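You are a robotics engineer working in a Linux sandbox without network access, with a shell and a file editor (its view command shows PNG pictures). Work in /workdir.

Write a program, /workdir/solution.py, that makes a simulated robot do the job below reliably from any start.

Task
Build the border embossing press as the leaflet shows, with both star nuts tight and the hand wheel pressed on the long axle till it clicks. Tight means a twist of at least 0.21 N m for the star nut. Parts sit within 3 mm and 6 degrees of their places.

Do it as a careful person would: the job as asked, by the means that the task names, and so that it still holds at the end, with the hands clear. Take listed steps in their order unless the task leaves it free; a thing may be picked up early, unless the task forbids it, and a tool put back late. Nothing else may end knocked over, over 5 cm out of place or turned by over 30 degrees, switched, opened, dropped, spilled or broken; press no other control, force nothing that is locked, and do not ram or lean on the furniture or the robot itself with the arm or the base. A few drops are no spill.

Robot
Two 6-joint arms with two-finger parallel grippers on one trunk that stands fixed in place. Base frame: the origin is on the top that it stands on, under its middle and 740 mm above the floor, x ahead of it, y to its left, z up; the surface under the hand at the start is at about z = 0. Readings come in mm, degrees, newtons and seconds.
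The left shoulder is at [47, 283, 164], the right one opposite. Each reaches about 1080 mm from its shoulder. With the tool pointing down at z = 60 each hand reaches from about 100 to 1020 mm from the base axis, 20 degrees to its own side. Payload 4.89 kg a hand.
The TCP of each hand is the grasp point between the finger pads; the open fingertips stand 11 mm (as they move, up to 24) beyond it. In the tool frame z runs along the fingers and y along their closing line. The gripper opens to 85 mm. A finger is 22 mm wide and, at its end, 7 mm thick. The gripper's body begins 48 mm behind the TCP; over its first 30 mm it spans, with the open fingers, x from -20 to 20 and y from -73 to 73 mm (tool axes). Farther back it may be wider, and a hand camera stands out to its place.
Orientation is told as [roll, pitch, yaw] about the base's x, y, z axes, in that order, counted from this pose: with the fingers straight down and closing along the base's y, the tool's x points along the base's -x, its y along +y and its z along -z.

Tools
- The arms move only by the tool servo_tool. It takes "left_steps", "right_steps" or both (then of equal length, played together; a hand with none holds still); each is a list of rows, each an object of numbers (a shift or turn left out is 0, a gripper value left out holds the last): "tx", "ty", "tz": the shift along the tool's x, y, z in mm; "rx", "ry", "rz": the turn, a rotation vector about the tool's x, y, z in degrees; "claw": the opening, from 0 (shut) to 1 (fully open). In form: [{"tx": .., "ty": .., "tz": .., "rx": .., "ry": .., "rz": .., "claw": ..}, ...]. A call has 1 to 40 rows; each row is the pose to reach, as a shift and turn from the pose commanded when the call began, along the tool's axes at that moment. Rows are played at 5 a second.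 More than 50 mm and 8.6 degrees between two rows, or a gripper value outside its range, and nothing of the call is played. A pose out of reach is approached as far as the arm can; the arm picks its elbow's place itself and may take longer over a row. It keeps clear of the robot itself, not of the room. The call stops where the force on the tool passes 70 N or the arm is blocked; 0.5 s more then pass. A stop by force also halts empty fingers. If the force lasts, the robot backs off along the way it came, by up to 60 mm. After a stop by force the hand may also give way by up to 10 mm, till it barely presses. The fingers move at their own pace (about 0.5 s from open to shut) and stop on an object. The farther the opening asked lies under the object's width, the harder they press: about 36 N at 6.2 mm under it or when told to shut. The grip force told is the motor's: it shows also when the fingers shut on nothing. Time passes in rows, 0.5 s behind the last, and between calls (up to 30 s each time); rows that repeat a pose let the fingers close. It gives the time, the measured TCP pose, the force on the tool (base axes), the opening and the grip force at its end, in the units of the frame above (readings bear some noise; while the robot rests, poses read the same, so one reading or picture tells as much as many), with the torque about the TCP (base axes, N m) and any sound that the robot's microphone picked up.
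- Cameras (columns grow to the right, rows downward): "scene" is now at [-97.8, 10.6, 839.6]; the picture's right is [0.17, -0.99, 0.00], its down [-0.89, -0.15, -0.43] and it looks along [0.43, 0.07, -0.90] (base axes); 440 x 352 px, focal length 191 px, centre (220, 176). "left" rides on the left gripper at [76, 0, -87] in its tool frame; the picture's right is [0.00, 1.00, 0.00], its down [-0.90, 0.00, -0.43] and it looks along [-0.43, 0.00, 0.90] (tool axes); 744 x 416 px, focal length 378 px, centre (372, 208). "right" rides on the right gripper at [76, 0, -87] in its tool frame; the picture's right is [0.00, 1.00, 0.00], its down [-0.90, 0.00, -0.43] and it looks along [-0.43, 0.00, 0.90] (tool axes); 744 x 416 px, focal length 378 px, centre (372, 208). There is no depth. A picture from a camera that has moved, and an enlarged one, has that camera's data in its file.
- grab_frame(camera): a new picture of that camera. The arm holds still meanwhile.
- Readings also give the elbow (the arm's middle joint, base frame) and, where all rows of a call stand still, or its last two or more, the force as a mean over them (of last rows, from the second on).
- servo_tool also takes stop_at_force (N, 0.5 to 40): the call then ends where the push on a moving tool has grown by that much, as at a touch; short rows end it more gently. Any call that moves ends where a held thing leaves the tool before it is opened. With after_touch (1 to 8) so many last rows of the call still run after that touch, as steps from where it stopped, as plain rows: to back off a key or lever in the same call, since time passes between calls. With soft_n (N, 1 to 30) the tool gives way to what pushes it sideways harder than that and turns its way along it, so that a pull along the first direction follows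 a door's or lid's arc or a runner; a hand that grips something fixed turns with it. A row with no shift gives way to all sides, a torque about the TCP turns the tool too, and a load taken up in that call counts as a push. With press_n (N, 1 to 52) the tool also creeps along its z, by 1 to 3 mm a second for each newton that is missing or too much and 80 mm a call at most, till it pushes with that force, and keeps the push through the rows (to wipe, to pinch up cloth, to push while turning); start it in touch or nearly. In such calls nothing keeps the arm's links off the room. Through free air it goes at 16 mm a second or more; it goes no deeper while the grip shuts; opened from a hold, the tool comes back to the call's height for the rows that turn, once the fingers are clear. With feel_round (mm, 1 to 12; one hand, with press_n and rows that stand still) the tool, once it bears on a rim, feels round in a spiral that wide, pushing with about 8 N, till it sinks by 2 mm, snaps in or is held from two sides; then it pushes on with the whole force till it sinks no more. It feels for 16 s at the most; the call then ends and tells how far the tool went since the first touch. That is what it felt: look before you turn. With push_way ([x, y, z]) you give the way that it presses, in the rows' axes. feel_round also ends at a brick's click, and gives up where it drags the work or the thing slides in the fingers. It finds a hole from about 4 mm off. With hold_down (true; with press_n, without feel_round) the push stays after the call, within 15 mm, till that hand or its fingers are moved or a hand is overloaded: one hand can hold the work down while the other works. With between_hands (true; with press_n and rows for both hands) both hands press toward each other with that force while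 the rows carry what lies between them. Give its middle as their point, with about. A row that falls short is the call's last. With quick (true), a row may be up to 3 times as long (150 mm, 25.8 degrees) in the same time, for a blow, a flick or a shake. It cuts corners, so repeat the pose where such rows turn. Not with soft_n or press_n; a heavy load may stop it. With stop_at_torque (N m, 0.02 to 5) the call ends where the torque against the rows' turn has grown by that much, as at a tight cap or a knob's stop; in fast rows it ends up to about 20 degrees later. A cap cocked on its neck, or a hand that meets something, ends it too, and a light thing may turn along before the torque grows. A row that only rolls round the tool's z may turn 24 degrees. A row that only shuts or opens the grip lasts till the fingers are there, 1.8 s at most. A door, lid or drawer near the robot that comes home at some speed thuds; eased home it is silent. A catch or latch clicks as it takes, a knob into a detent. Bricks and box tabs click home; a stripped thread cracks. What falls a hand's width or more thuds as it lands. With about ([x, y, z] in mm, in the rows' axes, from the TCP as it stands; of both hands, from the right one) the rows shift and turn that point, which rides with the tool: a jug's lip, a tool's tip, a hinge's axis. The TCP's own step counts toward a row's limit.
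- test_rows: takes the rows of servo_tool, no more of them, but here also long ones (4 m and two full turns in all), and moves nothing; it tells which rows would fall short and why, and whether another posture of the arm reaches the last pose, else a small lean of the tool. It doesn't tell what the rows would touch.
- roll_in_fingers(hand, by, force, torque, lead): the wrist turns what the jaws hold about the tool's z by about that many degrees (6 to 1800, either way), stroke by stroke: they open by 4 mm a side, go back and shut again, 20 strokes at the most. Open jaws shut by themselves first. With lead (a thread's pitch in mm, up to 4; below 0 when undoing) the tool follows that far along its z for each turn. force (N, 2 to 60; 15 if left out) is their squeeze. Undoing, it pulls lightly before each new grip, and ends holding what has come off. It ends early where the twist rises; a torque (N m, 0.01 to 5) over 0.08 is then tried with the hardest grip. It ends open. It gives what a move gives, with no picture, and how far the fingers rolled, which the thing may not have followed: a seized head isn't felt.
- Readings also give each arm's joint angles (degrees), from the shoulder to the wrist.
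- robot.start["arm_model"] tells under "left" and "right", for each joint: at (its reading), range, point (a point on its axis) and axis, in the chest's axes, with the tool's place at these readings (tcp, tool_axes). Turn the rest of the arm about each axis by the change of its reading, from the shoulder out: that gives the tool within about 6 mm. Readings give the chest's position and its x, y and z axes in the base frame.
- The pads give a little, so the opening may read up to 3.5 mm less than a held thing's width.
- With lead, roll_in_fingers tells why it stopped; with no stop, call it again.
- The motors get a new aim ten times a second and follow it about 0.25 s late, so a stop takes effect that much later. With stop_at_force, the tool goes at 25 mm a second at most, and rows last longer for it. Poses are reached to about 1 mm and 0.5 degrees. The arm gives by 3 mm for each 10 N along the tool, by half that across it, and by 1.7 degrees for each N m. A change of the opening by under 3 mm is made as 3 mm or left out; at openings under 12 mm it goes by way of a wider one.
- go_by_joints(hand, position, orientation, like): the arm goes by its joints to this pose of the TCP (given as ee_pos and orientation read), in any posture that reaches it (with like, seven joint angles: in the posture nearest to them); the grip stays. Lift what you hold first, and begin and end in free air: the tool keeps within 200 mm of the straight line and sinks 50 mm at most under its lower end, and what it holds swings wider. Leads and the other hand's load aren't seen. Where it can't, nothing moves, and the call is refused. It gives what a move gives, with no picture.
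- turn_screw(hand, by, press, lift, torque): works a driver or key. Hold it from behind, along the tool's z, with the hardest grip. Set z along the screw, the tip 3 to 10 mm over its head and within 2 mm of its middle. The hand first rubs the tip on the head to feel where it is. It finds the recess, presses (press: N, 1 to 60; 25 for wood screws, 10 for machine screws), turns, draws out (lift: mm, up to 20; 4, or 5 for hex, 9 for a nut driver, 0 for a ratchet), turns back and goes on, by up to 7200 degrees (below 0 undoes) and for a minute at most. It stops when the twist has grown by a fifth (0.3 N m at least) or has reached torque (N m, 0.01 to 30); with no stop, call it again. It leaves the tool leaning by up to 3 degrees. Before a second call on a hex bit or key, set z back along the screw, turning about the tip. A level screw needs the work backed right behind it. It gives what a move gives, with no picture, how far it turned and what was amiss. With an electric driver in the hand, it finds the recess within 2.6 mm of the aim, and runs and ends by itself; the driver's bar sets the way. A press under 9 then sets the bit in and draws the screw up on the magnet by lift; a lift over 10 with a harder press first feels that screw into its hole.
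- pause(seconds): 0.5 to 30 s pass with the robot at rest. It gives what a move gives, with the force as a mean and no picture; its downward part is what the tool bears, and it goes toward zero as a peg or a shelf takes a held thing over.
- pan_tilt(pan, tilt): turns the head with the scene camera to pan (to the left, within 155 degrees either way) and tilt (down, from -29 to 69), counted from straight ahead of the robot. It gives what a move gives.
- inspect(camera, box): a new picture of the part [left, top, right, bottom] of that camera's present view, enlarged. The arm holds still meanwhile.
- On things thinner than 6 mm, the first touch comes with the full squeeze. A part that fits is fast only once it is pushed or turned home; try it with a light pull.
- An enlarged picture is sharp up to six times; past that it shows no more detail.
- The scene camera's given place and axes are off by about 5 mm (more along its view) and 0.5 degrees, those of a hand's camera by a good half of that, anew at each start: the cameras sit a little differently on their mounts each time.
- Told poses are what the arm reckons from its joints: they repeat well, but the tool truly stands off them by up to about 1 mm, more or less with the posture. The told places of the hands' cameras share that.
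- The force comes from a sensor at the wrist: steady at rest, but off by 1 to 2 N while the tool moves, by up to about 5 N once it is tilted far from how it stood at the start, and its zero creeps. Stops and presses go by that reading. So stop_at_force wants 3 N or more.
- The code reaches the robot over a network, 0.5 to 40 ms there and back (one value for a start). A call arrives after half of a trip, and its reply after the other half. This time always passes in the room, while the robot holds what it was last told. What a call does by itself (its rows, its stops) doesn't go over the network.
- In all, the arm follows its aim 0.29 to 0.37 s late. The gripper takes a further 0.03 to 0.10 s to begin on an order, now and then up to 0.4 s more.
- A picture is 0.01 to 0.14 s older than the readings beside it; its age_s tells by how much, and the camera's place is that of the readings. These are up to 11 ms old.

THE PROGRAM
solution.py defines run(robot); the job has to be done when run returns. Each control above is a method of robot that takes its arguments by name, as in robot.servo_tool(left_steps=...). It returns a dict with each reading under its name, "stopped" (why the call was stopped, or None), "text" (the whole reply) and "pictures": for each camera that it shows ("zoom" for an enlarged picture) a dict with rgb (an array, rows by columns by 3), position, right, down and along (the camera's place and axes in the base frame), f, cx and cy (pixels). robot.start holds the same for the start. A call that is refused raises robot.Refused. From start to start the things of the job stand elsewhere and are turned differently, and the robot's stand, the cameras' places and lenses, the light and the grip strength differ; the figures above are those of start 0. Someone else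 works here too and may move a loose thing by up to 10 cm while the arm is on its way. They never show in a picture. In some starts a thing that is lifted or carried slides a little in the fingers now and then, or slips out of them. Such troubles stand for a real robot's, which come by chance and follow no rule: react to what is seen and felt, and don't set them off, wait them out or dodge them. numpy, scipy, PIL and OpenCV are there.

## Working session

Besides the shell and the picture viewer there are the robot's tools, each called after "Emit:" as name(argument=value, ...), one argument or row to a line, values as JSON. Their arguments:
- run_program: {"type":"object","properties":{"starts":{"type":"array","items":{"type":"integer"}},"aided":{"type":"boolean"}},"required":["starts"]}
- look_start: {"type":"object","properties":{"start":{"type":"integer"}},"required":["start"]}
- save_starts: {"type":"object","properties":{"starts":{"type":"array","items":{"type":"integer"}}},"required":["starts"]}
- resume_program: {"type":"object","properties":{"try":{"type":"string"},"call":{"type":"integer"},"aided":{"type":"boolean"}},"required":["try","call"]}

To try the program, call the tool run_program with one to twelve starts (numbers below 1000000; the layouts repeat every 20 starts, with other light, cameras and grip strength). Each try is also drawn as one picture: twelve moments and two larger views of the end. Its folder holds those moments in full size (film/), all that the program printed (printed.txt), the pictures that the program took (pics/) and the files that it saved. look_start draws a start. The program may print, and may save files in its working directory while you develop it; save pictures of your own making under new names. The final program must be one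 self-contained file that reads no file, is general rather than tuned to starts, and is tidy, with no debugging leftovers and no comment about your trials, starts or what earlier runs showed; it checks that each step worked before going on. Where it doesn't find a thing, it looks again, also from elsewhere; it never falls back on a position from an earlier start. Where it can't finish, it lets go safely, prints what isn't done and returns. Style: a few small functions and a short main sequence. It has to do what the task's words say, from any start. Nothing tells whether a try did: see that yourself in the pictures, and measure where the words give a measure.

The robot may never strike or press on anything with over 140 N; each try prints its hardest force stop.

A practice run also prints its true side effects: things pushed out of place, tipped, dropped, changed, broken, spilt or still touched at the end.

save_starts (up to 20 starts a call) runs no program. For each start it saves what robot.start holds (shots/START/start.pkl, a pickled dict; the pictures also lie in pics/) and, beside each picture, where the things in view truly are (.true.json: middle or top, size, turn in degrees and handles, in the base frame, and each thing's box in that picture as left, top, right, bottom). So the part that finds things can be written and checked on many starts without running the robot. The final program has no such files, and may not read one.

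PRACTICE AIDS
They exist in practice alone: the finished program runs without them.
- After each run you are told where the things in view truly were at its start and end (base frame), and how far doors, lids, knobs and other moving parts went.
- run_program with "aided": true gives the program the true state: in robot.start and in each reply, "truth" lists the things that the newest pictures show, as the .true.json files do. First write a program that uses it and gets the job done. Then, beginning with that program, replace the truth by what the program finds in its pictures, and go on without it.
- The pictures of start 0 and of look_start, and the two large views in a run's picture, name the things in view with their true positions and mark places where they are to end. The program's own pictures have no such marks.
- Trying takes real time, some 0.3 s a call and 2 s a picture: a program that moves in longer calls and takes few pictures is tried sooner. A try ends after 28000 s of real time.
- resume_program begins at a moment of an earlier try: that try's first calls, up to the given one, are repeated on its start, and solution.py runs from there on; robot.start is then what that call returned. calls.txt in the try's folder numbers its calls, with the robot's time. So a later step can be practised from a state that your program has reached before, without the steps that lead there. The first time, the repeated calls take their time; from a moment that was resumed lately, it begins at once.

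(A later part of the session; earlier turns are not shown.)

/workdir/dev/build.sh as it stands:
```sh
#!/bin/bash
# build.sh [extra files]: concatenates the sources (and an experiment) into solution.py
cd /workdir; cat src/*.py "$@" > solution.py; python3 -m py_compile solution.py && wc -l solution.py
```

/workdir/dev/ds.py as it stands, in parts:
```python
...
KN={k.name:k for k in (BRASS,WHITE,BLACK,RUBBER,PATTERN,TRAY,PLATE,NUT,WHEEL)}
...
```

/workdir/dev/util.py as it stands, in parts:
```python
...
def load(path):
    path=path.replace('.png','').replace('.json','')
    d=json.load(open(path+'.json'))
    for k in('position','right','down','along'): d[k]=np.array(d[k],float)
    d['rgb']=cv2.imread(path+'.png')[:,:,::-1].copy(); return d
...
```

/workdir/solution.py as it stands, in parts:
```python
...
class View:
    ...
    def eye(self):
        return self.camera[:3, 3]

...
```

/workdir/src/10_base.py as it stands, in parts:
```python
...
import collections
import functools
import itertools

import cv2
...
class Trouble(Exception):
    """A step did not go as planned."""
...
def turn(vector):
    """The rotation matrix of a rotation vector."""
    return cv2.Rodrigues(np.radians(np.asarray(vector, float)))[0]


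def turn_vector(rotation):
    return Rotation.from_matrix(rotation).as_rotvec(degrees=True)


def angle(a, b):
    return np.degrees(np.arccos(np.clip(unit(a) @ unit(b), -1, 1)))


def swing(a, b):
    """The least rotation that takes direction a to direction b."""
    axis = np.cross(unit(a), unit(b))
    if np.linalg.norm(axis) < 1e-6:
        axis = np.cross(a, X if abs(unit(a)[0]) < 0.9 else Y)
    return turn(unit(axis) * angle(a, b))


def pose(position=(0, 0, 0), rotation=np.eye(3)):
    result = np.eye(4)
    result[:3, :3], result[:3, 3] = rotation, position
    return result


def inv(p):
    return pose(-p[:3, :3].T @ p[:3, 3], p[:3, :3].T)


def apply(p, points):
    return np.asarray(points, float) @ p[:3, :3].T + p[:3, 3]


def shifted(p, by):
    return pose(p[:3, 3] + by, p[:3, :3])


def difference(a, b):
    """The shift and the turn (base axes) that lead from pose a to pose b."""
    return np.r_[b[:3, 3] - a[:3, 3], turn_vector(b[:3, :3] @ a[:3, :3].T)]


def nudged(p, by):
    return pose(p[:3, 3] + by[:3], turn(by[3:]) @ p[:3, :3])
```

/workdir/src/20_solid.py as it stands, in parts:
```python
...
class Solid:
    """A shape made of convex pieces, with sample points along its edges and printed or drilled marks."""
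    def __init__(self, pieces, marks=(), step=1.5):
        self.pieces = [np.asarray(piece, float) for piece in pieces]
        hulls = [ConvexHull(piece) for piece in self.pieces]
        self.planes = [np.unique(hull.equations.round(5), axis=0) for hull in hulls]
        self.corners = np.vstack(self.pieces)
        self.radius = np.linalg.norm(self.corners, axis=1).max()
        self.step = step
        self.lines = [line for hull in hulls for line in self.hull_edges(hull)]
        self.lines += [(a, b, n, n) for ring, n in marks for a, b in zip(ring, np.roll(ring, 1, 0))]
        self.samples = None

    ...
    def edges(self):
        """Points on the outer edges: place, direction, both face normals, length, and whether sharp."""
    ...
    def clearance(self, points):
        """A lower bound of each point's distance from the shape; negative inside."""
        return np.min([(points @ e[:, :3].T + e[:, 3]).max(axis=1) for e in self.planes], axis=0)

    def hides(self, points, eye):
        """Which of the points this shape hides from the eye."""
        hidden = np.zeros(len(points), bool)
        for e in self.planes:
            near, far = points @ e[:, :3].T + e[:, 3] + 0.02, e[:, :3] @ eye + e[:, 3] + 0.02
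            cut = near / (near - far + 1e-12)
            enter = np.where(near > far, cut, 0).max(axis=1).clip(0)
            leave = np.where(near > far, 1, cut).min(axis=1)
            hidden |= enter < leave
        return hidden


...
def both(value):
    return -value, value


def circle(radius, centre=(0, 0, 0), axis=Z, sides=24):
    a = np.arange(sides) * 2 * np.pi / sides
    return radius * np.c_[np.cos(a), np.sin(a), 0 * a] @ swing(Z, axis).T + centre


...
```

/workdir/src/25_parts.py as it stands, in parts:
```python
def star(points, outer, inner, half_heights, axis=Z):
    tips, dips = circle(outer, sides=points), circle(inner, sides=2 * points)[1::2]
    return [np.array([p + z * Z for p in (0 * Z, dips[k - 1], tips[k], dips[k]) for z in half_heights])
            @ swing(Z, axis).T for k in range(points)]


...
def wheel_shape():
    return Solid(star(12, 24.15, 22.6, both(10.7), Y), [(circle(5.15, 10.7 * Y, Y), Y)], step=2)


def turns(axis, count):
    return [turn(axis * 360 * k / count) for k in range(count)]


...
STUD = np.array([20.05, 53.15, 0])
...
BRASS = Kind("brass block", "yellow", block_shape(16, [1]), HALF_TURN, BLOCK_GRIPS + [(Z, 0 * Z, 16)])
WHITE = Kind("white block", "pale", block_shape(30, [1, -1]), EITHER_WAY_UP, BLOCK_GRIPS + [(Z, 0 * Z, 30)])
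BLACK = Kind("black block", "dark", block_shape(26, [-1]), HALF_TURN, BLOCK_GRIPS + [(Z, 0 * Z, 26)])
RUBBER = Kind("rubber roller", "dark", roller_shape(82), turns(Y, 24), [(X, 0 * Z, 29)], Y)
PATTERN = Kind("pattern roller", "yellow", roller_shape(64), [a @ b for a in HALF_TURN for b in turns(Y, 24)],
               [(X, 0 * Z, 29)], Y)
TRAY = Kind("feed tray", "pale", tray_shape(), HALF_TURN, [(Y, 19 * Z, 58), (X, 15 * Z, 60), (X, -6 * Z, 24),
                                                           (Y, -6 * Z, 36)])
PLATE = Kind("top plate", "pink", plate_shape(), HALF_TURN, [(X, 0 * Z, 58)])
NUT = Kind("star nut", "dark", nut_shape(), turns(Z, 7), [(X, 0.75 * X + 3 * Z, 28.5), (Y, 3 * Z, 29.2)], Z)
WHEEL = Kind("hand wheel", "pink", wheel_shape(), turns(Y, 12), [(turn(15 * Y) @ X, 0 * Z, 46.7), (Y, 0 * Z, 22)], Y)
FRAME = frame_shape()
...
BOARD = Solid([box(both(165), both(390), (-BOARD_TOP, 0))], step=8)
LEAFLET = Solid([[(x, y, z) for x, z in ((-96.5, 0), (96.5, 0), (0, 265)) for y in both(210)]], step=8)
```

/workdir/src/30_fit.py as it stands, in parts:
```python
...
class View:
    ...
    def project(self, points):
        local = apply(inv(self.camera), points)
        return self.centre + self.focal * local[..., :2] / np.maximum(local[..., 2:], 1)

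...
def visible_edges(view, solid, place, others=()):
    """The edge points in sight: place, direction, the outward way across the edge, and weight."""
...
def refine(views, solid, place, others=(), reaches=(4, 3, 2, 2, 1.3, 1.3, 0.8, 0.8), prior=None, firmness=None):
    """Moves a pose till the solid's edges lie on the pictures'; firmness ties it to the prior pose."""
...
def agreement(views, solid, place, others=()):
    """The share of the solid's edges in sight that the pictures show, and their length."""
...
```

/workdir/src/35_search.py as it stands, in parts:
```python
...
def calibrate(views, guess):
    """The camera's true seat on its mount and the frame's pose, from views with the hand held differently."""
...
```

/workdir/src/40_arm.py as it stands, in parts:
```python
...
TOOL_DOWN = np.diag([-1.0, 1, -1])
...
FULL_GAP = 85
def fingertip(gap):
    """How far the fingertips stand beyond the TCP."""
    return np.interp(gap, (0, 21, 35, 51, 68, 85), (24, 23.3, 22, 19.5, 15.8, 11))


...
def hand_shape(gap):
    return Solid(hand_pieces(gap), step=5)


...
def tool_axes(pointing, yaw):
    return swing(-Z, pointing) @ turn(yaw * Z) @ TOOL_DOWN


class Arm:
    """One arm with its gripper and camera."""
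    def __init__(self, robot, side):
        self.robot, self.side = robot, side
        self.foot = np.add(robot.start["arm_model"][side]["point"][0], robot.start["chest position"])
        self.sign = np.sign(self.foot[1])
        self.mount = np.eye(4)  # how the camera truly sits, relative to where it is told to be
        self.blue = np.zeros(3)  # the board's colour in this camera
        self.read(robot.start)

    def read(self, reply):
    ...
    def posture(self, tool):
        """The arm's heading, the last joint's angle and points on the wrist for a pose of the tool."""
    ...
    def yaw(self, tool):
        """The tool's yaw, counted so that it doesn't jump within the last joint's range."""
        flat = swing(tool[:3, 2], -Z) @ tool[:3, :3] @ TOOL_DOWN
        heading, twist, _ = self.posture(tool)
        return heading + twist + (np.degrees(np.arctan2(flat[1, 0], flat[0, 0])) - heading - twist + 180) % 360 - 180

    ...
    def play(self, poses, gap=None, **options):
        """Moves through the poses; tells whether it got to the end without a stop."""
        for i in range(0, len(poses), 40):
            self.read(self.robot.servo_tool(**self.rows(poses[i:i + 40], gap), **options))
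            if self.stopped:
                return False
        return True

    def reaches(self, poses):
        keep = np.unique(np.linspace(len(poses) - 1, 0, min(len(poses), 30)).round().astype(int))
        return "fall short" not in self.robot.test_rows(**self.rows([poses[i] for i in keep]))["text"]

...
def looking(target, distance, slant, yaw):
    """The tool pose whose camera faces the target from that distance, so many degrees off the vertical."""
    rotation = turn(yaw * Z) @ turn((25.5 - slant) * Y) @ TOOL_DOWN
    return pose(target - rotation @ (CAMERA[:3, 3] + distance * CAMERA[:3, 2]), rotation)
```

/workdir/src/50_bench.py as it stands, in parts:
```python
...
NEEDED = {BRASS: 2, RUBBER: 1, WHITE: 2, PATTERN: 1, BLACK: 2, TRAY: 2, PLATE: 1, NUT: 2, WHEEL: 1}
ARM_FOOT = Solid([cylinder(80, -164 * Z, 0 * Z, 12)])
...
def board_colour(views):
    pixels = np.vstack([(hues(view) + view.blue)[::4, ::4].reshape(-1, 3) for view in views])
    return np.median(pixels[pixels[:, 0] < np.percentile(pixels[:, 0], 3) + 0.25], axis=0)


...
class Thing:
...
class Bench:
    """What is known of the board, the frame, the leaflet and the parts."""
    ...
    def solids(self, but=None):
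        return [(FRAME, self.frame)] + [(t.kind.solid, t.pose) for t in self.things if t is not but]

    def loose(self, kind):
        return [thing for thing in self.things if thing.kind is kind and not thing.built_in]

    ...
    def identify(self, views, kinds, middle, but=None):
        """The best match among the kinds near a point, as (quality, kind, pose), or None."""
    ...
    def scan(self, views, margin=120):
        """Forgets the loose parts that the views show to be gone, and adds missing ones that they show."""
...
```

View /workdir/view/a.png

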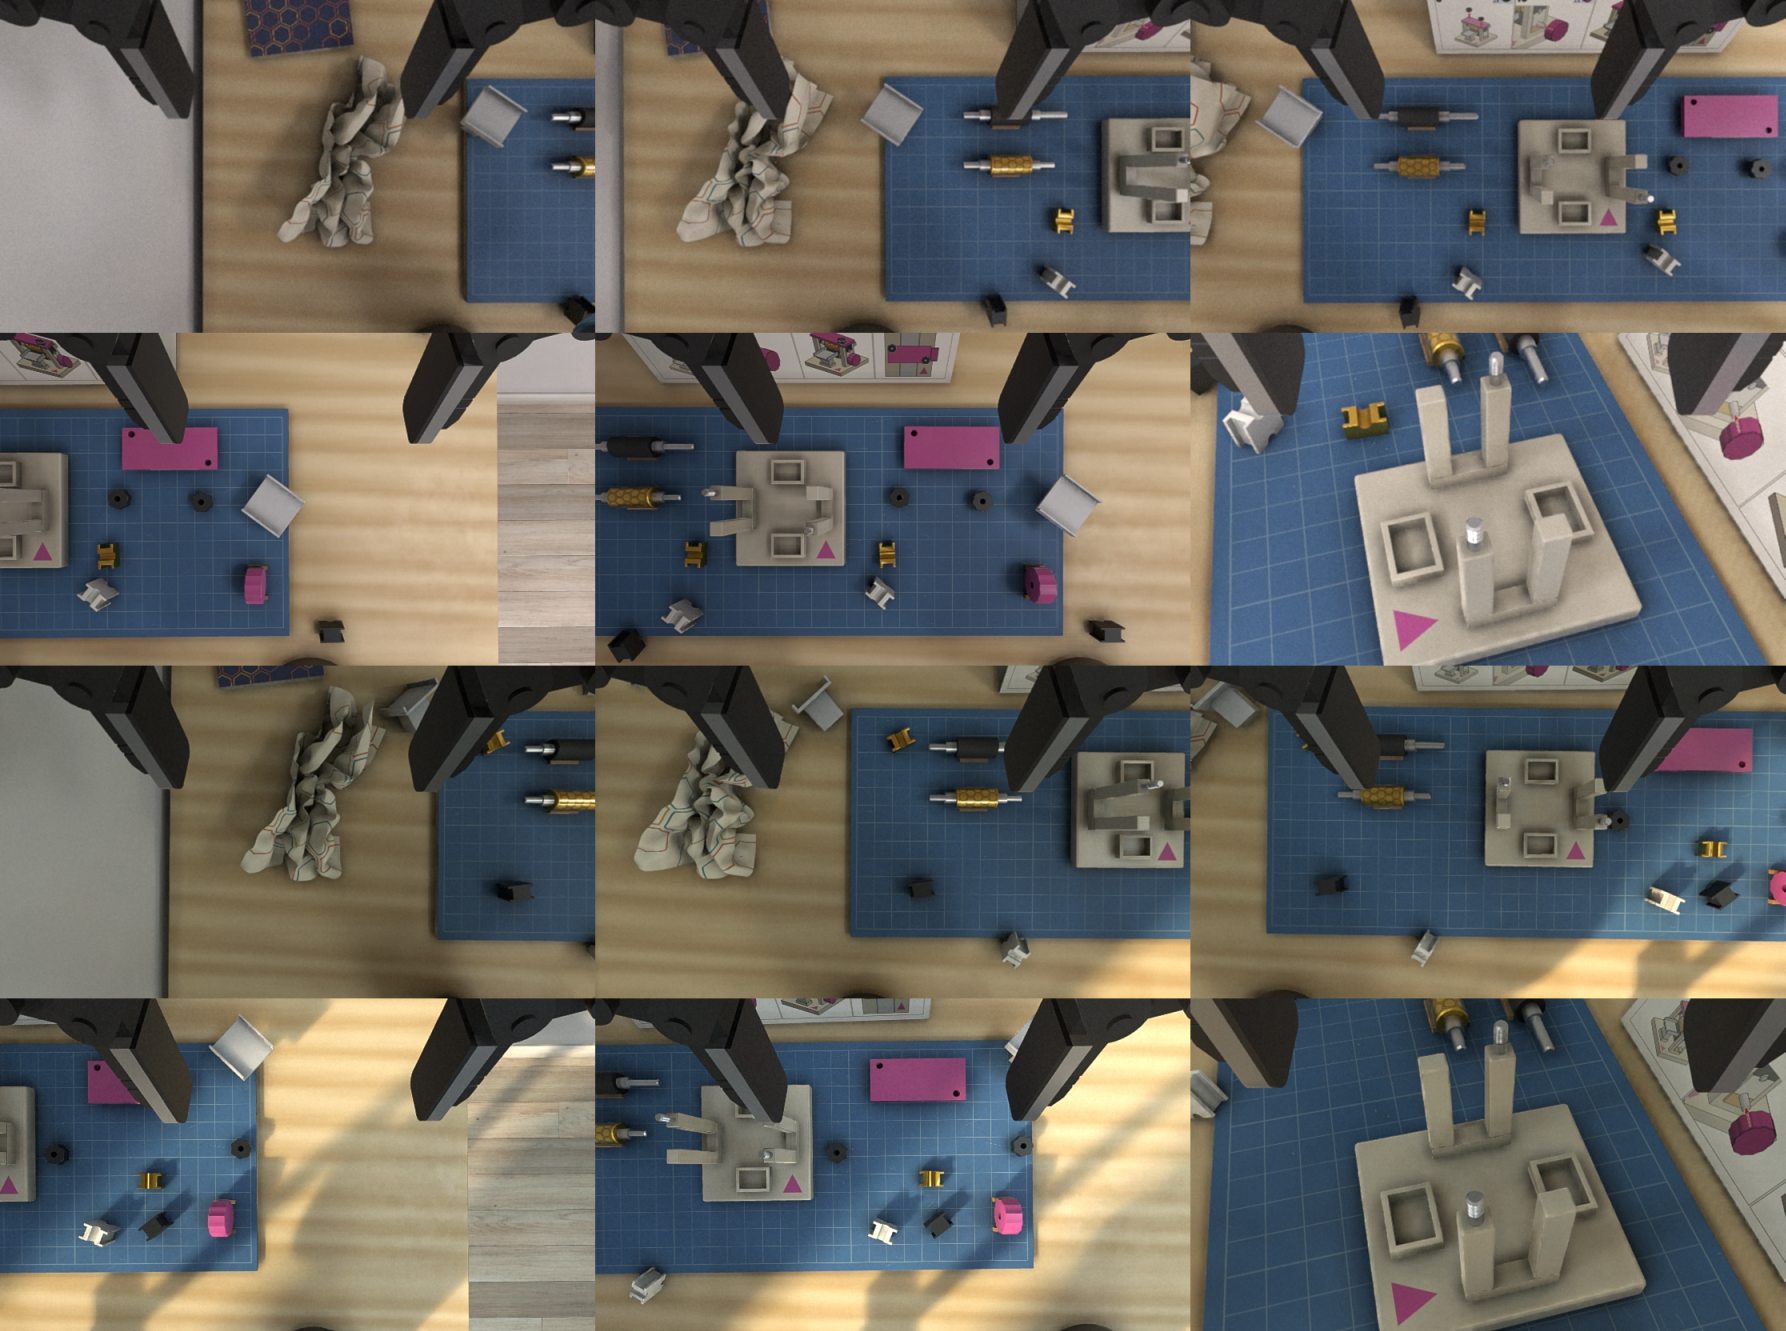

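```bash
cd /workdir && cat > src/60_plan.py <<'E'
# ---------------------------------------------------------------- planning grasps and routes

Grasp = collections.namedtuple("Grasp", "hold width cost")  # hold: the tool's pose in the part's axes
Plan = collections.namedtuple("Plan", "arm tool grasp opening goal")


def distance(solid, place, obstacles, enough=12):
    """The least distance of a placed solid from the table and the obstacles, up to enough."""
    corners = apply(place, solid.corners)
    least = min(enough, corners[:, 2].min())
    low, high = corners.min(axis=0) - enough, corners.max(axis=0) + enough
    for other, where in obstacles:
        theirs = apply(where, other.corners)
        if np.all(theirs.min(axis=0) < high) and np.all(theirs.max(axis=0) > low):
            between = inv(where) @ place
            least = min(least, other.nearest(apply(between, solid.edges()[0]), least),
                        solid.nearest(apply(inv(between), other.edges()[0]), least))
    return least


def room(arm, tool, gap, obstacles, enough=12):
    """How far the hand and wrist keep from everything; negative where the arm can't take that pose."""
    _, twist, wrist = arm.posture(tool)
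    if abs(twist) > 170 or np.linalg.norm((wrist[1] - arm.foot)[:2]) < 150:
        return -1
    least = min([wrist[:, 2].min()] + [solid.clearance(apply(inv(place), wrist)).min() for solid, place in obstacles
                                       if solid is LEAFLET or solid is FRAME]) - 55
    return least if least < 0 else distance(hand_shape(round(gap)), tool, obstacles, min(least, enough))


@functools.cache
def contacts(kind, index):
    """Points of the two faces that the pads touch in one of a part's grips."""
    line, middle, width = kind.grips[index]
    plane = np.mgrid[-34:34:0.7, -34:34:0.7].reshape(2, -1).T @ swing(Z, line).T[:2] + middle
    faces = [plane + side * (width / 2 - 0.5) * line for side in both(1)]
    return [face[kind.solid.clearance(face) < 0] for face in faces]


@functools.cache
def grasps(kind, index, lean):
    """Ways to take a part in one of its grips, with the tool turned by lean about the closing line."""
    line, middle, width = kind.grips[index]
    pointing = turn(lean * line) @ (X if abs(line[2]) > 0.5 else -Z)
    across, found = np.cross(line, pointing), []
    for depth, aside in itertools.product(range(-8, 13, 2), (0, -4, 4, -8, 8)):
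        tip = middle + depth * pointing + aside * across
        covered = min(np.sum((abs((face - tip) @ across) < 10) & (abs((face - tip) @ pointing + 14) < 13))
                      for face in contacts(kind, index))
        found.append((covered, tip, abs(aside)))
    most, result = max(covered for covered, _, _ in found), []
    for (covered, tip, aside), side in itertools.product(found, both(1)):
        hold = pose(tip - fingertip(width) * pointing, np.column_stack([side * across, side * line, pointing]))
        if covered > 0.3 * most:
            result.append(Grasp(hold, width, 20 * (1 - covered / most) + 0.5 * aside + 3 * index))
    return result


def cheapest(options, extra_cost):
    """Yields the options, given as (cost, option), in the order of that cost plus a costly extra one."""
    queue = [(cost, i, option, False) for i, (cost, option) in enumerate(options)]
    heapq.heapify(queue)
    while queue:
        cost, i, option, rated = heapq.heappop(queue)
        if rated:
            yield option
        elif (extra := extra_cost(option)) is not None:
            heapq.heappush(queue, (cost + extra[0], i, extra[1], True))


def awkwardness(arm, tool):
    """A cost for a leaning tool, a far reach and a strongly twisted wrist."""
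    _, twist, wrist = arm.posture(tool)
    reach = np.linalg.norm((wrist[1] - arm.foot)[:2])
    return (angle(tool[:3, 2], -Z) ** 2 / 150 + max(0, abs(twist) - 100) / 5 + max(0, 200 - reach) / 3
            + max(0, -arm.sign * tool[1, 3]) / 20)


def tightness(space):
    return 3 * max(0, 3.5 - space) ** 2


def backed(tool, by):
    return shifted(tool, -by * tool[:3, 2])


def rate_pick(plan, thing, obstacles):
    """The cost of how closely the hand passes things as it takes a part, with the opening to use."""
    if distance(hand_shape(round(plan.grasp.width + 5)), pose((0, 0, 500)) @ plan.grasp.hold,
                [(thing.kind.solid, pose((0, 0, 500)))]) < 1.5:
        return None
    shut = room(plan.arm, plan.tool, plan.grasp.width, obstacles, 4)
    for spare in (16, 9) if shut > 1 else ():
        opening = min(FULL_GAP, plan.grasp.width + spare)
        space = min(shut, *(room(plan.arm, backed(plan.tool, by), opening, obstacles, 4) for by in (0, 15, 45)))
        if space > 1:
            return tightness(space) + (16 - spare) / 2, plan._replace(opening=opening)
    return None


def route(arm, end, gap, obstacles, load=None, start=None):
    """Poses that lead the hand, and a load given as (solid, pose in the tool), to a pose; None if none do."""
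    start = arm.pose if start is None else start

    def space(tool):
        return min(room(arm, tool, gap, obstacles), distance(load[0], tool @ load[1], obstacles) if load else 12)

    wanted = min(space(start), space(end), 12) - 1
    hub = pose((400, (start[1, 3] + end[1, 3]) / 2, 0), tool_axes(-Z, (arm.yaw(start) + arm.yaw(end)) / 2))
    for by_hub, height in itertools.product((False, True), (0, 80, 120, 170, 220, 290, 360)):
        stops = [shifted(p, max(0, height - p[2, 3]) * Z) for p in [start] + [hub] * by_hub + [end]]
        stops = [start] + stops + [end]
        poses = [p for a, b in zip(stops, stops[1:]) if abs(difference(a, b)).max() > 0.01 for p in arm.line(a, b)]
        fine = (p for a, b in zip(stops, stops[1:]) for p in arm.line(a, b, 15))
        if wanted > -1 and all(space(p) > wanted for p in fine) and (start is not arm.pose or arm.reaches(poses or [end])):
            return poses or [end]
    return None
E
python3 - <<'E'
import re
p='/workdir/src/20_solid.py'; s=open(p).read()
s=s.replace('''    def hides(self, points, eye):''','''    def nearest(self, points, enough):
        """The clearance of the nearest of many points, up to enough."""
        points = points[np.all((points > self.bounds[0] - enough) & (points < self.bounds[1] + enough), axis=1)]
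        return min(enough, self.clearance(points).min()) if len(points) else enough

    def hides(self, points, eye):''')
s=s.replace('''        self.step = step
''','''        self.bounds = self.corners.min(axis=0), self.corners.max(axis=0)
        self.step = step
''')
open(p,'w').write(s)
p='/workdir/src/10_base.py'; s=open(p).read()
s=s.replace("import functools\n","import functools\nimport heapq\n")
open(p,'w').write(s)
p='/workdir/src/25_parts.py'; s=open(p).read()
s=s.replace('''    return Solid(star(12, 24.15, 22.6, both(10.7), Y), [(circle(5.15, 10.7 * Y, Y), Y)], step=2)''','''    return Solid([piece @ turn(15 * Y) for piece in star(12, 24.15, 22.6, both(10.7), Y)],
                 [(circle(5.15, 10.7 * Y, Y), Y)], step=2)''')
s=s.replace("[(turn(15 * Y) @ X, 0 * Z, 46.7), (Y, 0 * Z, 22)]","[(X, 0 * Z, 46.7), (Y, 0 * Z, 21.4)]")
open(p,'w').write(s)
E
cat > /tmp/t.py <<'E'
exec(open('/workdir/dev/ds.py').read())
for k in KN.values():
    print(k.name,[[len(f) for f in contacts(k,i)] for i in range(len(k.grips))],len(grasps(k,0,0)),len(k.solid.edges()[0]))
print(len(hand_shape(30).edges()[0]),len(FRAME.edges()[0]))
t=time.time()
for i in range(100): d=distance(hand_shape(21),pose((0,53.15,38+19.3+9),TOOL_DOWN),[(FRAME,pose((0,0,9)))])
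print(d,(time.time()-t)/100)
for g in sorted(grasps(BRASS,0,0),key=lambda g:g.cost)[:60:2]:
    print(g.hold[:3,3].round(1),round(g.cost,1),round(distance(hand_shape(21),pose((0,53.15,47))@g.hold,[(FRAME,pose((0,0,9)))]),1),end=' | ')
E
OMP_NUM_THREADS=1 python3 /tmp/t.py
```

```text
brass block [[974, 974], [176, 176], [1110, 660]] 70 332
white block [[1854, 1854], [336, 336], [660, 660]] 90 464
black block [[1682, 1682], [296, 296], [660, 1110]] 90 380
rubber roller [[800, 800]] 70 1944
pattern roller [[800, 800]] 70 1728
feed tray [[1462, 1462], [492, 492], [3297, 3297], [2300, 2300]] 70 472
top plate [[1176, 1176]] 70 412
star nut [[255, 30], [45, 45]] 70 329
hand wheel [[420, 420], [3458, 3458]] 76 300
736 1525
0.05000000000420357 0.0010614228248596192
[ 0.   0.  13.3] 0.8 -1.7 | [ 0.   0.  11.3] 0.8 -3.7 | [ 0.   0.  15.3] 1.8 0.1 | [-4.   0.  13.3] 2.0 -1.7 | [-4.   0.  11.3] 2.0 -3.7 | [ 4.   0.  13.3] 2.8 -3.9 | [ 4.   0.  11.3] 2.8 -3.9 | [-4.   0.  15.3] 3.0 0.3 | [ 4.   0.  15.3] 3.8 -3.9 | [ 0.   0.  17.3] 4.8 0.1 | [-8.   0.  13.3] 4.8 -1.7 | [-8.   0.  11.3] 4.8 -3.7 | [ 8.   0.  13.3] 4.9 -7.9 | [ 8.   0.  11.3] 4.9 -7.9 | [-8.   0.  15.3] 5.8 0.3 | [ 8.   0.  15.3] 5.9 -7.9 | [-4.   0.  17.3] 6.2 1.5 | [ 4.   0.  17.3] 6.8 -3.9 | [ 0.   0.  19.3] 7.8 0.1 | [-8.   0.  17.3] 8.7 1.5 | [ 8.   0.  17.3] 8.8 -7.9 | [-4.   0.  19.3] 9.3 1.6 | [ 4.   0.  19.3] 9.8 -3.9 | [ 0.   0.  21.3] 10.9 0.1 | [-8.   0.  19.3] 11.6 1.6 | [ 8.   0.  19.3] 11.7 -7.9 | [-4.   0.  21.3] 12.4 1.8 | [ 4.   0.  21.3] 12.9 -3.9 | [ 0.   0.  23.3] 12.9 0.1 | [-4.   0.  23.3] 14.5 1.9 | 
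```

```bash
cd /workdir && cat > src/70_job.py <<'E'
# ---------------------------------------------------------------- handling the parts

# Where a part sits in the frame's axes, the way it goes in, and over how many mm it is guided.
Seat = collections.namedtuple("Seat", "kind middle way depth")
SIDES, STUDS = [STUD[1] * Y, -STUD[1] * Y], [STUD, -STUD]
SEATS = ([Seat(BRASS, side + 38 * Z, -Z, 72) for side in SIDES] + [Seat(RUBBER, 45.4 * Z, -Z, 8)]
         + [Seat(WHITE, side + 61 * Z, -Z, 56) for side in SIDES] + [Seat(PATTERN, 75.4 * Z, -Z, 8)]
         + [Seat(BLACK, side + 89 * Z, -Z, 26) for side in SIDES]
         + [Seat(TRAY, x * X + 41.15 * Z, -Z, 11.5) for x in (50, -50)] + [Seat(PLATE, 106 * Z, -Z, 21)]
         + [Seat(NUT, stud + 118 * Z, -Z, 13) for stud in STUDS] + [Seat(WHEEL, 45.4 * Z - 77 * Y, Y, 16)])


class Workshop:
    """Both arms at the bench."""

    def __init__(self, robot):
        self.robot = robot
        self.arms = [Arm(robot, "left"), Arm(robot, "right")]
        self.bench = None

    def other(self, arm):
        return self.arms[arm is self.arms[0]]

    def obstacles(self, but=None):
        return self.bench.obstacles(but) if self.bench else []

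    def try_going(self, arm, tool, gap=None):
        """Takes the hand and what it holds to a pose by a clear route; tells whether there is one."""
        load = arm.held and (arm.held.kind.solid, inv(arm.hold))
        poses = route(arm, tool, max(arm.gap, gap or 0), self.obstacles(arm.held), load)
        if poses:
            arm.play(poses + poses[-1:], gap)
            arm.settle(tool)
        return bool(poses)

    def go(self, arm, tool, gap=None):
        if not self.try_going(arm, tool, gap):
            raise Trouble(f"the {arm.side} hand has no clear way to {tool[:3, 3].round()}")

    def park(self, arm):
        rest = pose((400, arm.sign * 500, 340), TOOL_DOWN)
        if abs(difference(arm.pose, rest)).max() > 10:
            self.go(arm, rest, FULL_GAP)

    def look(self, arm, target, half, choices):
        """A view of a point from the first of the camera poses (distance, slant, yaw) that the arm can take."""
        for choice in choices:
            tool = looking(target, *choice)
            if room(arm, tool, FULL_GAP, self.obstacles(), 25) >= 25 and self.try_going(arm, tool, FULL_GAP):
                return arm.view(target, half) if half else arm.view()
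        return None

    def survey(self):
        """Finds the board and the frame, calibrates both cameras on the frame and finds the parts."""
        views = {arm: [] for arm in self.arms}
        for arm in self.arms:
            for y in (420, 170):
                views[arm].append(self.look(arm, np.array([370, arm.sign * y, 0]), None, [(470, 0, 0)]))
            arm.blue = board_colour(views[arm])
            for view in views[arm]:
                view.blue = arm.blue
            self.park(arm)
        self.bench = Bench(sum(views.values(), []), self.arms)
        frames = []
        for arm in self.arms:
            middle = self.bench.frame[:3, 3] + 50 * Z
            close = [self.look(arm, middle, 110, [choice]) for choice in
                     ((330, 35, 75), (330, 0, 0), (330, 40, 0), (330, 35, -75))]
            self.park(arm)
            arm.mount, frame = calibrate([view for view in close if view], self.bench.frame)
            frames.append(frame)
            for view in views[arm]:
                view.camera = view.told @ arm.mount
            note("mount", arm.side, difference(np.eye(4), arm.mount), "frame", difference(np.eye(4), frame))
        self.bench.frame = nudged(frames[0], difference(*frames) / 2)
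        self.bench.scan(sum(views.values(), []))
        note("things", [(t.kind.name, t.pose[:3, 3].round().tolist()) for t in self.bench.things])

    def examine(self, thing):
        """Looks closely at a loose part from two sides and updates its pose."""
        middle = thing.pose[:3, 3]
        arm = min(self.arms, key=lambda arm: np.linalg.norm(arm.foot - middle))
        self.park(self.other(arm))
        views = [self.look(arm, middle, thing.kind.solid.radius + 25, [(290, 25, side * yaw) for yaw in (60, 90, 30)])
                 for side in both(1)]
        views = [view for view in views if view]
        match = self.bench.identify(views, [thing.kind], middle, thing)
        if not match:
            self.bench.things.remove(thing)
            raise Trouble(f"the {thing.kind.name} is not where it was")
        note("examined", thing.kind.name, match[0], difference(thing.pose, match[2])[:3])
        thing.pose = match[2]
        return views

    def fitting_plans(self, thing, seat):
        """Plans that take a part as it lies straight to its seat, the best first."""
        kind, obstacles, options = thing.kind, self.obstacles(thing), []
        leans = (-30, -40, 30, 40) if kind is WHEEL else (0,)
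        for arm, alike, lean in itertools.product(self.arms, kind.alike, leans):
            for grasp in grasps(kind, 0, 0):
                hold = pose(rotation=turn(lean * X)) @ grasp.hold
                tool = thing.pose @ alike @ hold
                spins = turns(Z, 8) if kind is NUT else [np.eye(3)]
                goal = min((self.bench.frame @ pose(seat.middle, spin) for spin in spins),
                           key=lambda goal: abs(arm.posture(goal @ hold)[1]))
                if angle(tool[:3, 2], -Z) < 50:
                    cost = grasp.cost + awkwardness(arm, tool) + awkwardness(arm, goal @ hold) / 2
                    options.append((cost, Plan(arm, tool, grasp._replace(hold=hold), None, goal)))

        def rate(plan):
            space = min(room(plan.arm, plan.goal @ plan.grasp.hold, plan.grasp.width + spare, obstacles, 4)
                        for spare in (0, 8))
            pick = rate_pick(plan, thing, obstacles) if space > 1 else None
            return pick and (pick[0] + tightness(space), pick[1])

        return cheapest(options, rate)

    def take(self, plans, thing, views):
        """Picks a part up by the first plan that is in reach, and returns that plan."""
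        for plan in itertools.islice(plans, 12):
            arm = plan.arm
            self.park(self.other(arm))
            if arm.reaches([backed(plan.tool, 45), plan.tool]) and self.try_going(arm, backed(plan.tool, 45), FULL_GAP):
                break
        else:
            return None
        kind, others = thing.kind, self.bench.solids(thing)
        thing.pose = plan.tool @ inv(plan.grasp.hold)
        view = arm.view(thing.pose[:3, 3], kind.solid.radius + 12)
        place = refine([view] + views, kind.solid, thing.pose, others, (3, 2, 1.3, 0.8, 0.8))
        note("hover", arm.side, plan.grasp.hold[:3, 3], turn_vector(plan.tool[:3, :3] @ TOOL_DOWN), plan.opening,
             difference(thing.pose, place), agreement([view], kind.solid, place, others))
        thing.pose, tool = place, place @ plan.grasp.hold
        arm.play([backed(tool, 45), backed(tool, 30), backed(tool, 15)], plan.opening)
        arm.play(arm.line(arm.pose, tool, 5) + [tool], stop_at_force=10)
        note("down", difference(tool, arm.pose), arm.force, arm.stopped)
        arm.play([arm.pose], 0)
        note("shut", arm.gap, arm.force)
        if abs(arm.gap + 1.5 - plan.grasp.width) > 4:
            arm.play([arm.pose], plan.opening)
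            arm.play([backed(arm.pose, 45)])
            raise Trouble(f"the fingers missed the {kind.name}")
        arm.held, arm.hold = thing, inv(thing.pose) @ arm.pose
        arm.play([shifted(arm.pose, up * Z) for up in (5, 20, 40)])
        return plan

    def watch(self, arm, target):
        """Brings the free hand's camera to where it sees a point across the working hand's line of sight."""
        helper, sight = self.other(arm), arm.pose[:3, 0]
        yaws = sorted(range(0, 181, 30), key=lambda yaw: abs(turn(-helper.sign * yaw * Z)[0, 0] * sight[0]
                                                             + turn(-helper.sign * yaw * Z)[1, 0] * sight[1]))
        for yaw in yaws:
            tool = looking(target, 320, 60, -helper.sign * min(max(yaw, 30), 110))
            if room(helper, tool, FULL_GAP, self.obstacles(arm.held), 25) >= 25 and self.try_going(helper, tool):
                return

    def measure(self, arm):
        """Where the held part is, seen by both hands' cameras with the frame as their common reference."""
        thing, frame = arm.held, self.bench.frame
        guess = arm.pose @ inv(arm.hold)
        others = self.bench.solids(thing)
        views = [a.view(guess[:3, 3], max(60, thing.kind.solid.radius)) for a in (arm, self.other(arm))]
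        views[1].hand.append((hand_shape(round(arm.gap)), arm.pose))
        for view in views:
            seen = refine([view], FRAME, frame, others[1:] + [(thing.kind.solid, guess)], (3, 2, 2, 1.3, 0.8, 0.8),
                          frame, np.diag([0.5] * 3 + [2] * 3))
            note("  frame", difference(frame, seen), agreement([view], FRAME, seen, others[1:] + [(thing.kind.solid, guess)]))
            view.camera = frame @ inv(seen) @ view.camera
        place = refine(views, thing.kind.solid, guess, others)
        note("  part", difference(guess, place), [agreement([v], thing.kind.solid, place, others) for v in views])
        keep(views, [(FRAME, frame), (thing.kind.solid, place)], others)
        arm.hold = inv(place) @ arm.pose
        return place

    def line_up(self, arm, goal):
        """Moves the held part to a pose, checking by sight."""
        for _ in range(4):
            place = self.measure(arm)
            error = difference(place, goal)
            if arm.held.kind.spin is not None:
                spin = goal[:3, :3] @ arm.held.kind.spin
                goal = pose(goal[:3, 3], turn(-spin * (error[3:] @ spin)) @ goal[:3, :3])
                error = difference(place, goal)
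            note("  error", error)
            if abs(error[:3]).max() < 0.2 and abs(error[3:]).max() < 0.4:
                break
            arm.play(arm.line(arm.pose, goal @ arm.hold) + [goal @ arm.hold])

    def release(self, arm):
        thing = arm.held
        thing.pose, arm.held = arm.pose @ inv(arm.hold), None
        arm.play([arm.pose], arm.gap + 9)
        arm.play([backed(arm.pose, by) for by in (5, 20, 50, 80)])

    def bring(self, seat):
        thing = min(self.bench.loose(seat.kind),
                    key=lambda t: np.linalg.norm(t.pose[:3, 3] - apply(self.bench.frame, seat.middle)))
        views = self.examine(thing)
        plan = self.take(self.fitting_plans(thing, seat), thing, views)
        arm, way = plan.arm, self.bench.frame[:3, :3] @ seat.way
        entry = shifted(plan.goal, -(seat.depth + 5) * way)
        clear = shifted(entry, -way * (25 if seat.depth > 25 else 12))
        if seat.kind in (RUBBER, PATTERN):
            clear = shifted(plan.goal, (140 - seat.middle[2]) * Z)
        self.go(arm, clear @ arm.hold)
        self.watch(arm, entry[:3, 3])
        self.measure(arm)
        arm.play(arm.line(arm.pose, entry @ arm.hold, 10) + [entry @ arm.hold], stop_at_force=8)
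        self.line_up(arm, entry)
        return arm, thing, plan.goal, way

    def install(self, seat):
        arm, thing, goal, way = self.bring(seat)
        end = shifted(arm.pose, (seat.depth + 7) * way)
        arm.play(arm.line(arm.pose, end, 5) + [end], stop_at_force=6)
        note("in", difference(goal, arm.pose @ inv(arm.hold)), arm.force, arm.text)
        self.release(arm)
        thing.built_in = True
E
python3 - <<'E'
p='/workdir/src/40_arm.py'; s=open(p).read()
s=s.replace('''        self.read(robot.start)
''','''        self.held, self.hold = None, None  # the part in the fingers, and the tool's pose in that part's axes
        self.read(robot.start)
''')
s=s.replace('''    def reaches(self, poses):''','''    def settle(self, tool):
        """Takes out what is left of the way to a pose."""
        if not self.stopped and abs(difference(self.pose, tool)).max() > 1:
            self.play(self.line(self.pose, tool) + [tool])
        if self.stopped or abs(difference(self.pose, tool)).max() > 4:
            raise Trouble(f"the {self.side} hand was stopped on its way")

    def reaches(self, poses):''')
open(p,'w').write(s)
p='/workdir/src/50_bench.py'; s=open(p).read()
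s=s.replace('''    def loose(self, kind):''','''    def obstacles(self, but=None):
        return [(BOARD, self.board)] + self.fixed + self.solids(but)

    def loose(self, kind):''')
open(p,'w').write(s)
E
cat > dev/dbg.py <<'E'
import pickle, time
_N=[0]; _CALLS=[0]
def note(*a):
    def f(x):
        if isinstance(x,np.ndarray): return np.round(x,2).tolist()
        if isinstance(x,(float,np.floating)): return round(float(x),2)
        if isinstance(x,(tuple,list)): return [f(y) for y in x]
        return x
    print(f'[{_CALLS[0]}]',*[f(x) for x in a],flush=True)
def keep(views,things,others=()):
    ims=[]
    for view in views:
        im=cv2.resize(view.rgb[:,:,::-1].copy(),(744,416)); k=744/view.size[0]
        for s,p in things:
            for u,v in view.project(visible_edges(view,s,p,[o for o in list(others)+things if o[0] is not s])[0]): cv2.circle(im,(int(((u+.5)*k-.5)*16),int(((v+.5)*k-.5)*16)),10,(0,255,0),-1,cv2.LINE_AA,4)
        ims.append(im[::-1,::-1])
    if ims: cv2.imwrite(f'k{_CALLS[0]:03d}.jpg',np.hstack(ims))
class Counted:
    def __init__(s,r): s.r=r; s.start=r.start; s.Refused=r.Refused
    def __getattr__(s,n):
        def call(**k):
            _CALLS[0]+=1; return getattr(s.r,n)(**k)
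        return call
def save(w,name):
    st=dict(calls=_CALLS[0],arms=[dict(mount=a.mount,blue=a.blue,hold=a.hold,held=a.held and w.bench.things.index(a.held)) for a in w.arms],
        board=w.bench.board,frame=w.bench.frame,leaflet=w.bench.fixed[-1][1],things=[(t.kind.name,t.pose,t.built_in) for t in w.bench.things])
    pickle.dump(st,open(f'state_{name}.pkl','wb')); note('SAVED',name)
def restore(w,path):
    st=pickle.load(open(path,'rb')); _CALLS[0]=st['calls']; b=w.bench=Bench.__new__(Bench); K={k.name:k for k in NEEDED}
    b.board,b.frame,b.clutter=st['board'],st['frame'],[]; b.fixed=[(ARM_FOOT,pose(a.foot)) for a in w.arms]+[(LEAFLET,st['leaflet'])]; b.things=[]
    for n,p,i in st['things']: b.things.append(Thing(K[n],p)); b.things[-1].built_in=i
    for a,d in zip(w.arms,st['arms']): a.mount,a.blue,a.hold=d['mount'],d['blue'],d['hold']; a.held=None if d['held'] is None else b.things[d['held']]
E
cat > dev/x1.py <<'E'
def run(robot):
    w=Workshop(Counted(robot)); w.survey(); save(w,'s')
    for i,seat in enumerate(SEATS[:3]):
        w.install(seat); save(w,i)
E
dev/build.sh dev/dbg.py dev/x1.py
```

```text
1204 solution.py
```

Emit:
run_program(
  starts=[0],
)

```text
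start 0: the program ran to its end; ended at 211 s after 159 calls; force stops 0; side effects: none; picture: runs/008_start0/film.png
truly, at the start (base frame, mm): brass block middle [290.0, 185.0, 17.0], turned -93.0 degrees; brass block middle [310.0, -106.0, 17.0], turned 79.0 degrees; white block middle [269.0, -58.0, 24.0], turned -64.0 degrees; white block middle [283.0, -160.0, 24.0], turned 161.0 degrees; black block middle [223.0, 291.0, 22.0], turned 176.0 degrees; black block middle [200.0, -195.0, 22.0], turned 129.0 degrees; rubber roller middle [440.0, 256.0, 24.0], turned 180.0 degrees; pattern roller middle [370.0, 265.0, 24.0], turned -180.0 degrees; top plate middle [440.0, -175.0, 21.0], turned -90.0 degrees; feed tray middle [330.0, -286.0, 34.0], turned 6.0 degrees; feed tray middle [300.0, 384.0, 34.0], turned -19.0 degrees; hand wheel middle [251.0, -294.0, 32.0], turned -141.0 degrees; star nut middle [469.0, -44.0, 17.0], turned -40.0 degrees; star nut middle [416.0, -289.0, 17.0], turned 39.0 degrees; press leaflet middle [624.0, 102.0, 133.0], turned -91.0 degrees; teal ribbon reel middle [670.0, -450.0, 10.0], turned 90.0 degrees
truly, at the end (base frame, mm): brass block middle [355.0, 103.0, 47.0], turned -90.0 degrees; brass block middle [355.0, -3.0, 47.0], turned 90.0 degrees; white block middle [269.0, -58.0, 24.0], turned -64.0 degrees; white block middle [283.0, -160.0, 24.0], turned 161.0 degrees; black block middle [223.0, 291.0, 22.0], turned 176.0 degrees; black block middle [200.0, -195.0, 22.0], turned 129.0 degrees; rubber roller middle [356.0, 41.0, 55.0], turned -180.0 degrees; pattern roller middle [370.0, 265.0, 24.0], turned -180.0 degrees; top plate middle [440.0, -175.0, 21.0], turned -90.0 degrees; feed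 tray middle [330.0, -286.0, 34.0], turned 6.0 degrees; feed tray middle [300.0, 384.0, 34.0], turned -19.0 degrees; hand wheel middle [251.0, -294.0, 32.0], turned -141.0 degrees; star nut middle [469.0, -44.0, 17.0], turned -40.0 degrees; star nut middle [416.0, -289.0, 17.0], turned 39.0 degrees; press frame middle [355.0, 50.0, 70.0], turned -90.0 degrees; blue project board middle [335.0, 50.0, 9.0], turned -90.0 degrees
.66, 2.44, -89.82] 45 [0.03, 0.03, -0.21, -0.6, 5.15, -0.16] [0.75, 351.43]
[133] down [0.87, -0.22, -0.93, -0.01, 0.24, 0.13] [-0.2, 0.0, -0.1] None
[134] shut 28.9 [-2.0, -2.7, 5.9]
[143]   frame [-0.11, 0.65, 0.73, 0.16, 0.05, 0.02] [0.85, 1093.26]
[143]   frame [0.34, 0.74, -0.07, 0.13, -0.04, 0.03] [0.78, 720.79]
[143]   part [0.82, 0.51, 1.8, -0.01, -5.01, -0.01] [[0.65, 243.85], [0.74, 194.49]]
[146]   frame [0.13, 0.17, 0.7, 0.06, 0.08, 0.01] [0.87, 860.8]
[146]   frame [0.58, 0.16, 0.13, 0.11, -0.07, 0.01] [0.75, 1126.6]
[146]   part [-0.38, -0.0, -0.18, -0.48, 2.03, -0.11] [[0.68, 245.72], [0.67, 148.91]]
[146]   error [-0.24, -0.16, 0.2, 0.52, -0.0, 0.2]
[149]   frame [-0.1, 0.18, 0.7, 0.06, 0.08, 0.01] [0.87, 832.66]
[149]   frame [0.6, 0.03, 0.21, 0.11, -0.07, 0.05] [0.77, 1134.15]
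[149]   part [0.04, -0.2, -0.12, -0.03, -0.08, 0.02] [[0.65, 245.74], [0.68, 152.59]]
[149]   error [0.66, 0.88, 0.31, -0.04, 0.0, -0.32]
[152]   frame [0.07, 0.25, 0.53, 0.05, 0.06, 0.02] [0.86, 850.25]
[152]   frame [0.58, 0.17, 0.13, 0.11, -0.07, 0.01] [0.76, 1117.61]
[152]   part [0.14, 0.18, 0.1, 0.11, 0.11, -0.04] [[0.68, 247.2], [0.67, 150.75]]
[152]   error [-0.19, -0.31, -0.19, -0.15, -0.0, 0.22]
[155]   frame [0.08, 0.25, 0.56, 0.05, 0.06, 0.03] [0.87, 850.62]
[155]   frame [0.57, 0.21, 0.12, 0.12, -0.06, -0.0] [0.77, 1120.29]
[155]   part [-0.03, -0.02, -0.03, -0.03, -0.11, 0.02] [[0.67, 247.2], [0.67, 149.61]]
[155]   error [-0.16, -0.28, -0.16, -0.13, -0.0, 0.2]
[157] in [0.54, -0.21, -0.13, -0.48, 2.01, 0.3] [0.3, 0.0, 0.2] clock: 208.3
left_ee_pos: [357.1, 50.0, 71.0]
left_orientation: [-5.2, -0.1, -89.6]
left_force: [0.3, 0.0, 0.2]
left_ft_torque: [-0.06, -0.03, 0.07]
left_finger_gap: 28.9
left_grasp_force: 35.8
left_joint angles: [33.3, 10.6, 0.0, 121.4, 127.7, 87.0, -56.5]
left_elbow: [121.9, 371.0, 582.0]
right_ee_pos: [412.1, -104.7, 199.7]
right_orientation: [-0.1, -34.6, 109.8]
right_force: [0.1, 0.1, 0.0]
right_ft_torque: [-0.01, 0.0, 0.03]
right_finger_gap: 85.1
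right_grasp_force: 0.1
right_joint angles: [7.3, -4.2, 0.0, 120.6, 108.0, 56.3, -105.1]
right_elbow: [28.1, -417.1, 588.1]
left joints allow a turn about the tool's z of: [110.0, -230.0]
chest position: [-0.0, 0.1, 164.0]
chest axes: [[1.0, 0.0, 0.0], [0.0, 1.0, 0.0], [0.0, 0.0, 1.0]]
head pan, tilt: [9.6, 64.3]
stopped in row 4 (left hand): the force on the tool changed by as much as was asked; the commanded pose now lies on the row's line, as far along as the tool got
[159] SAVED 2
```

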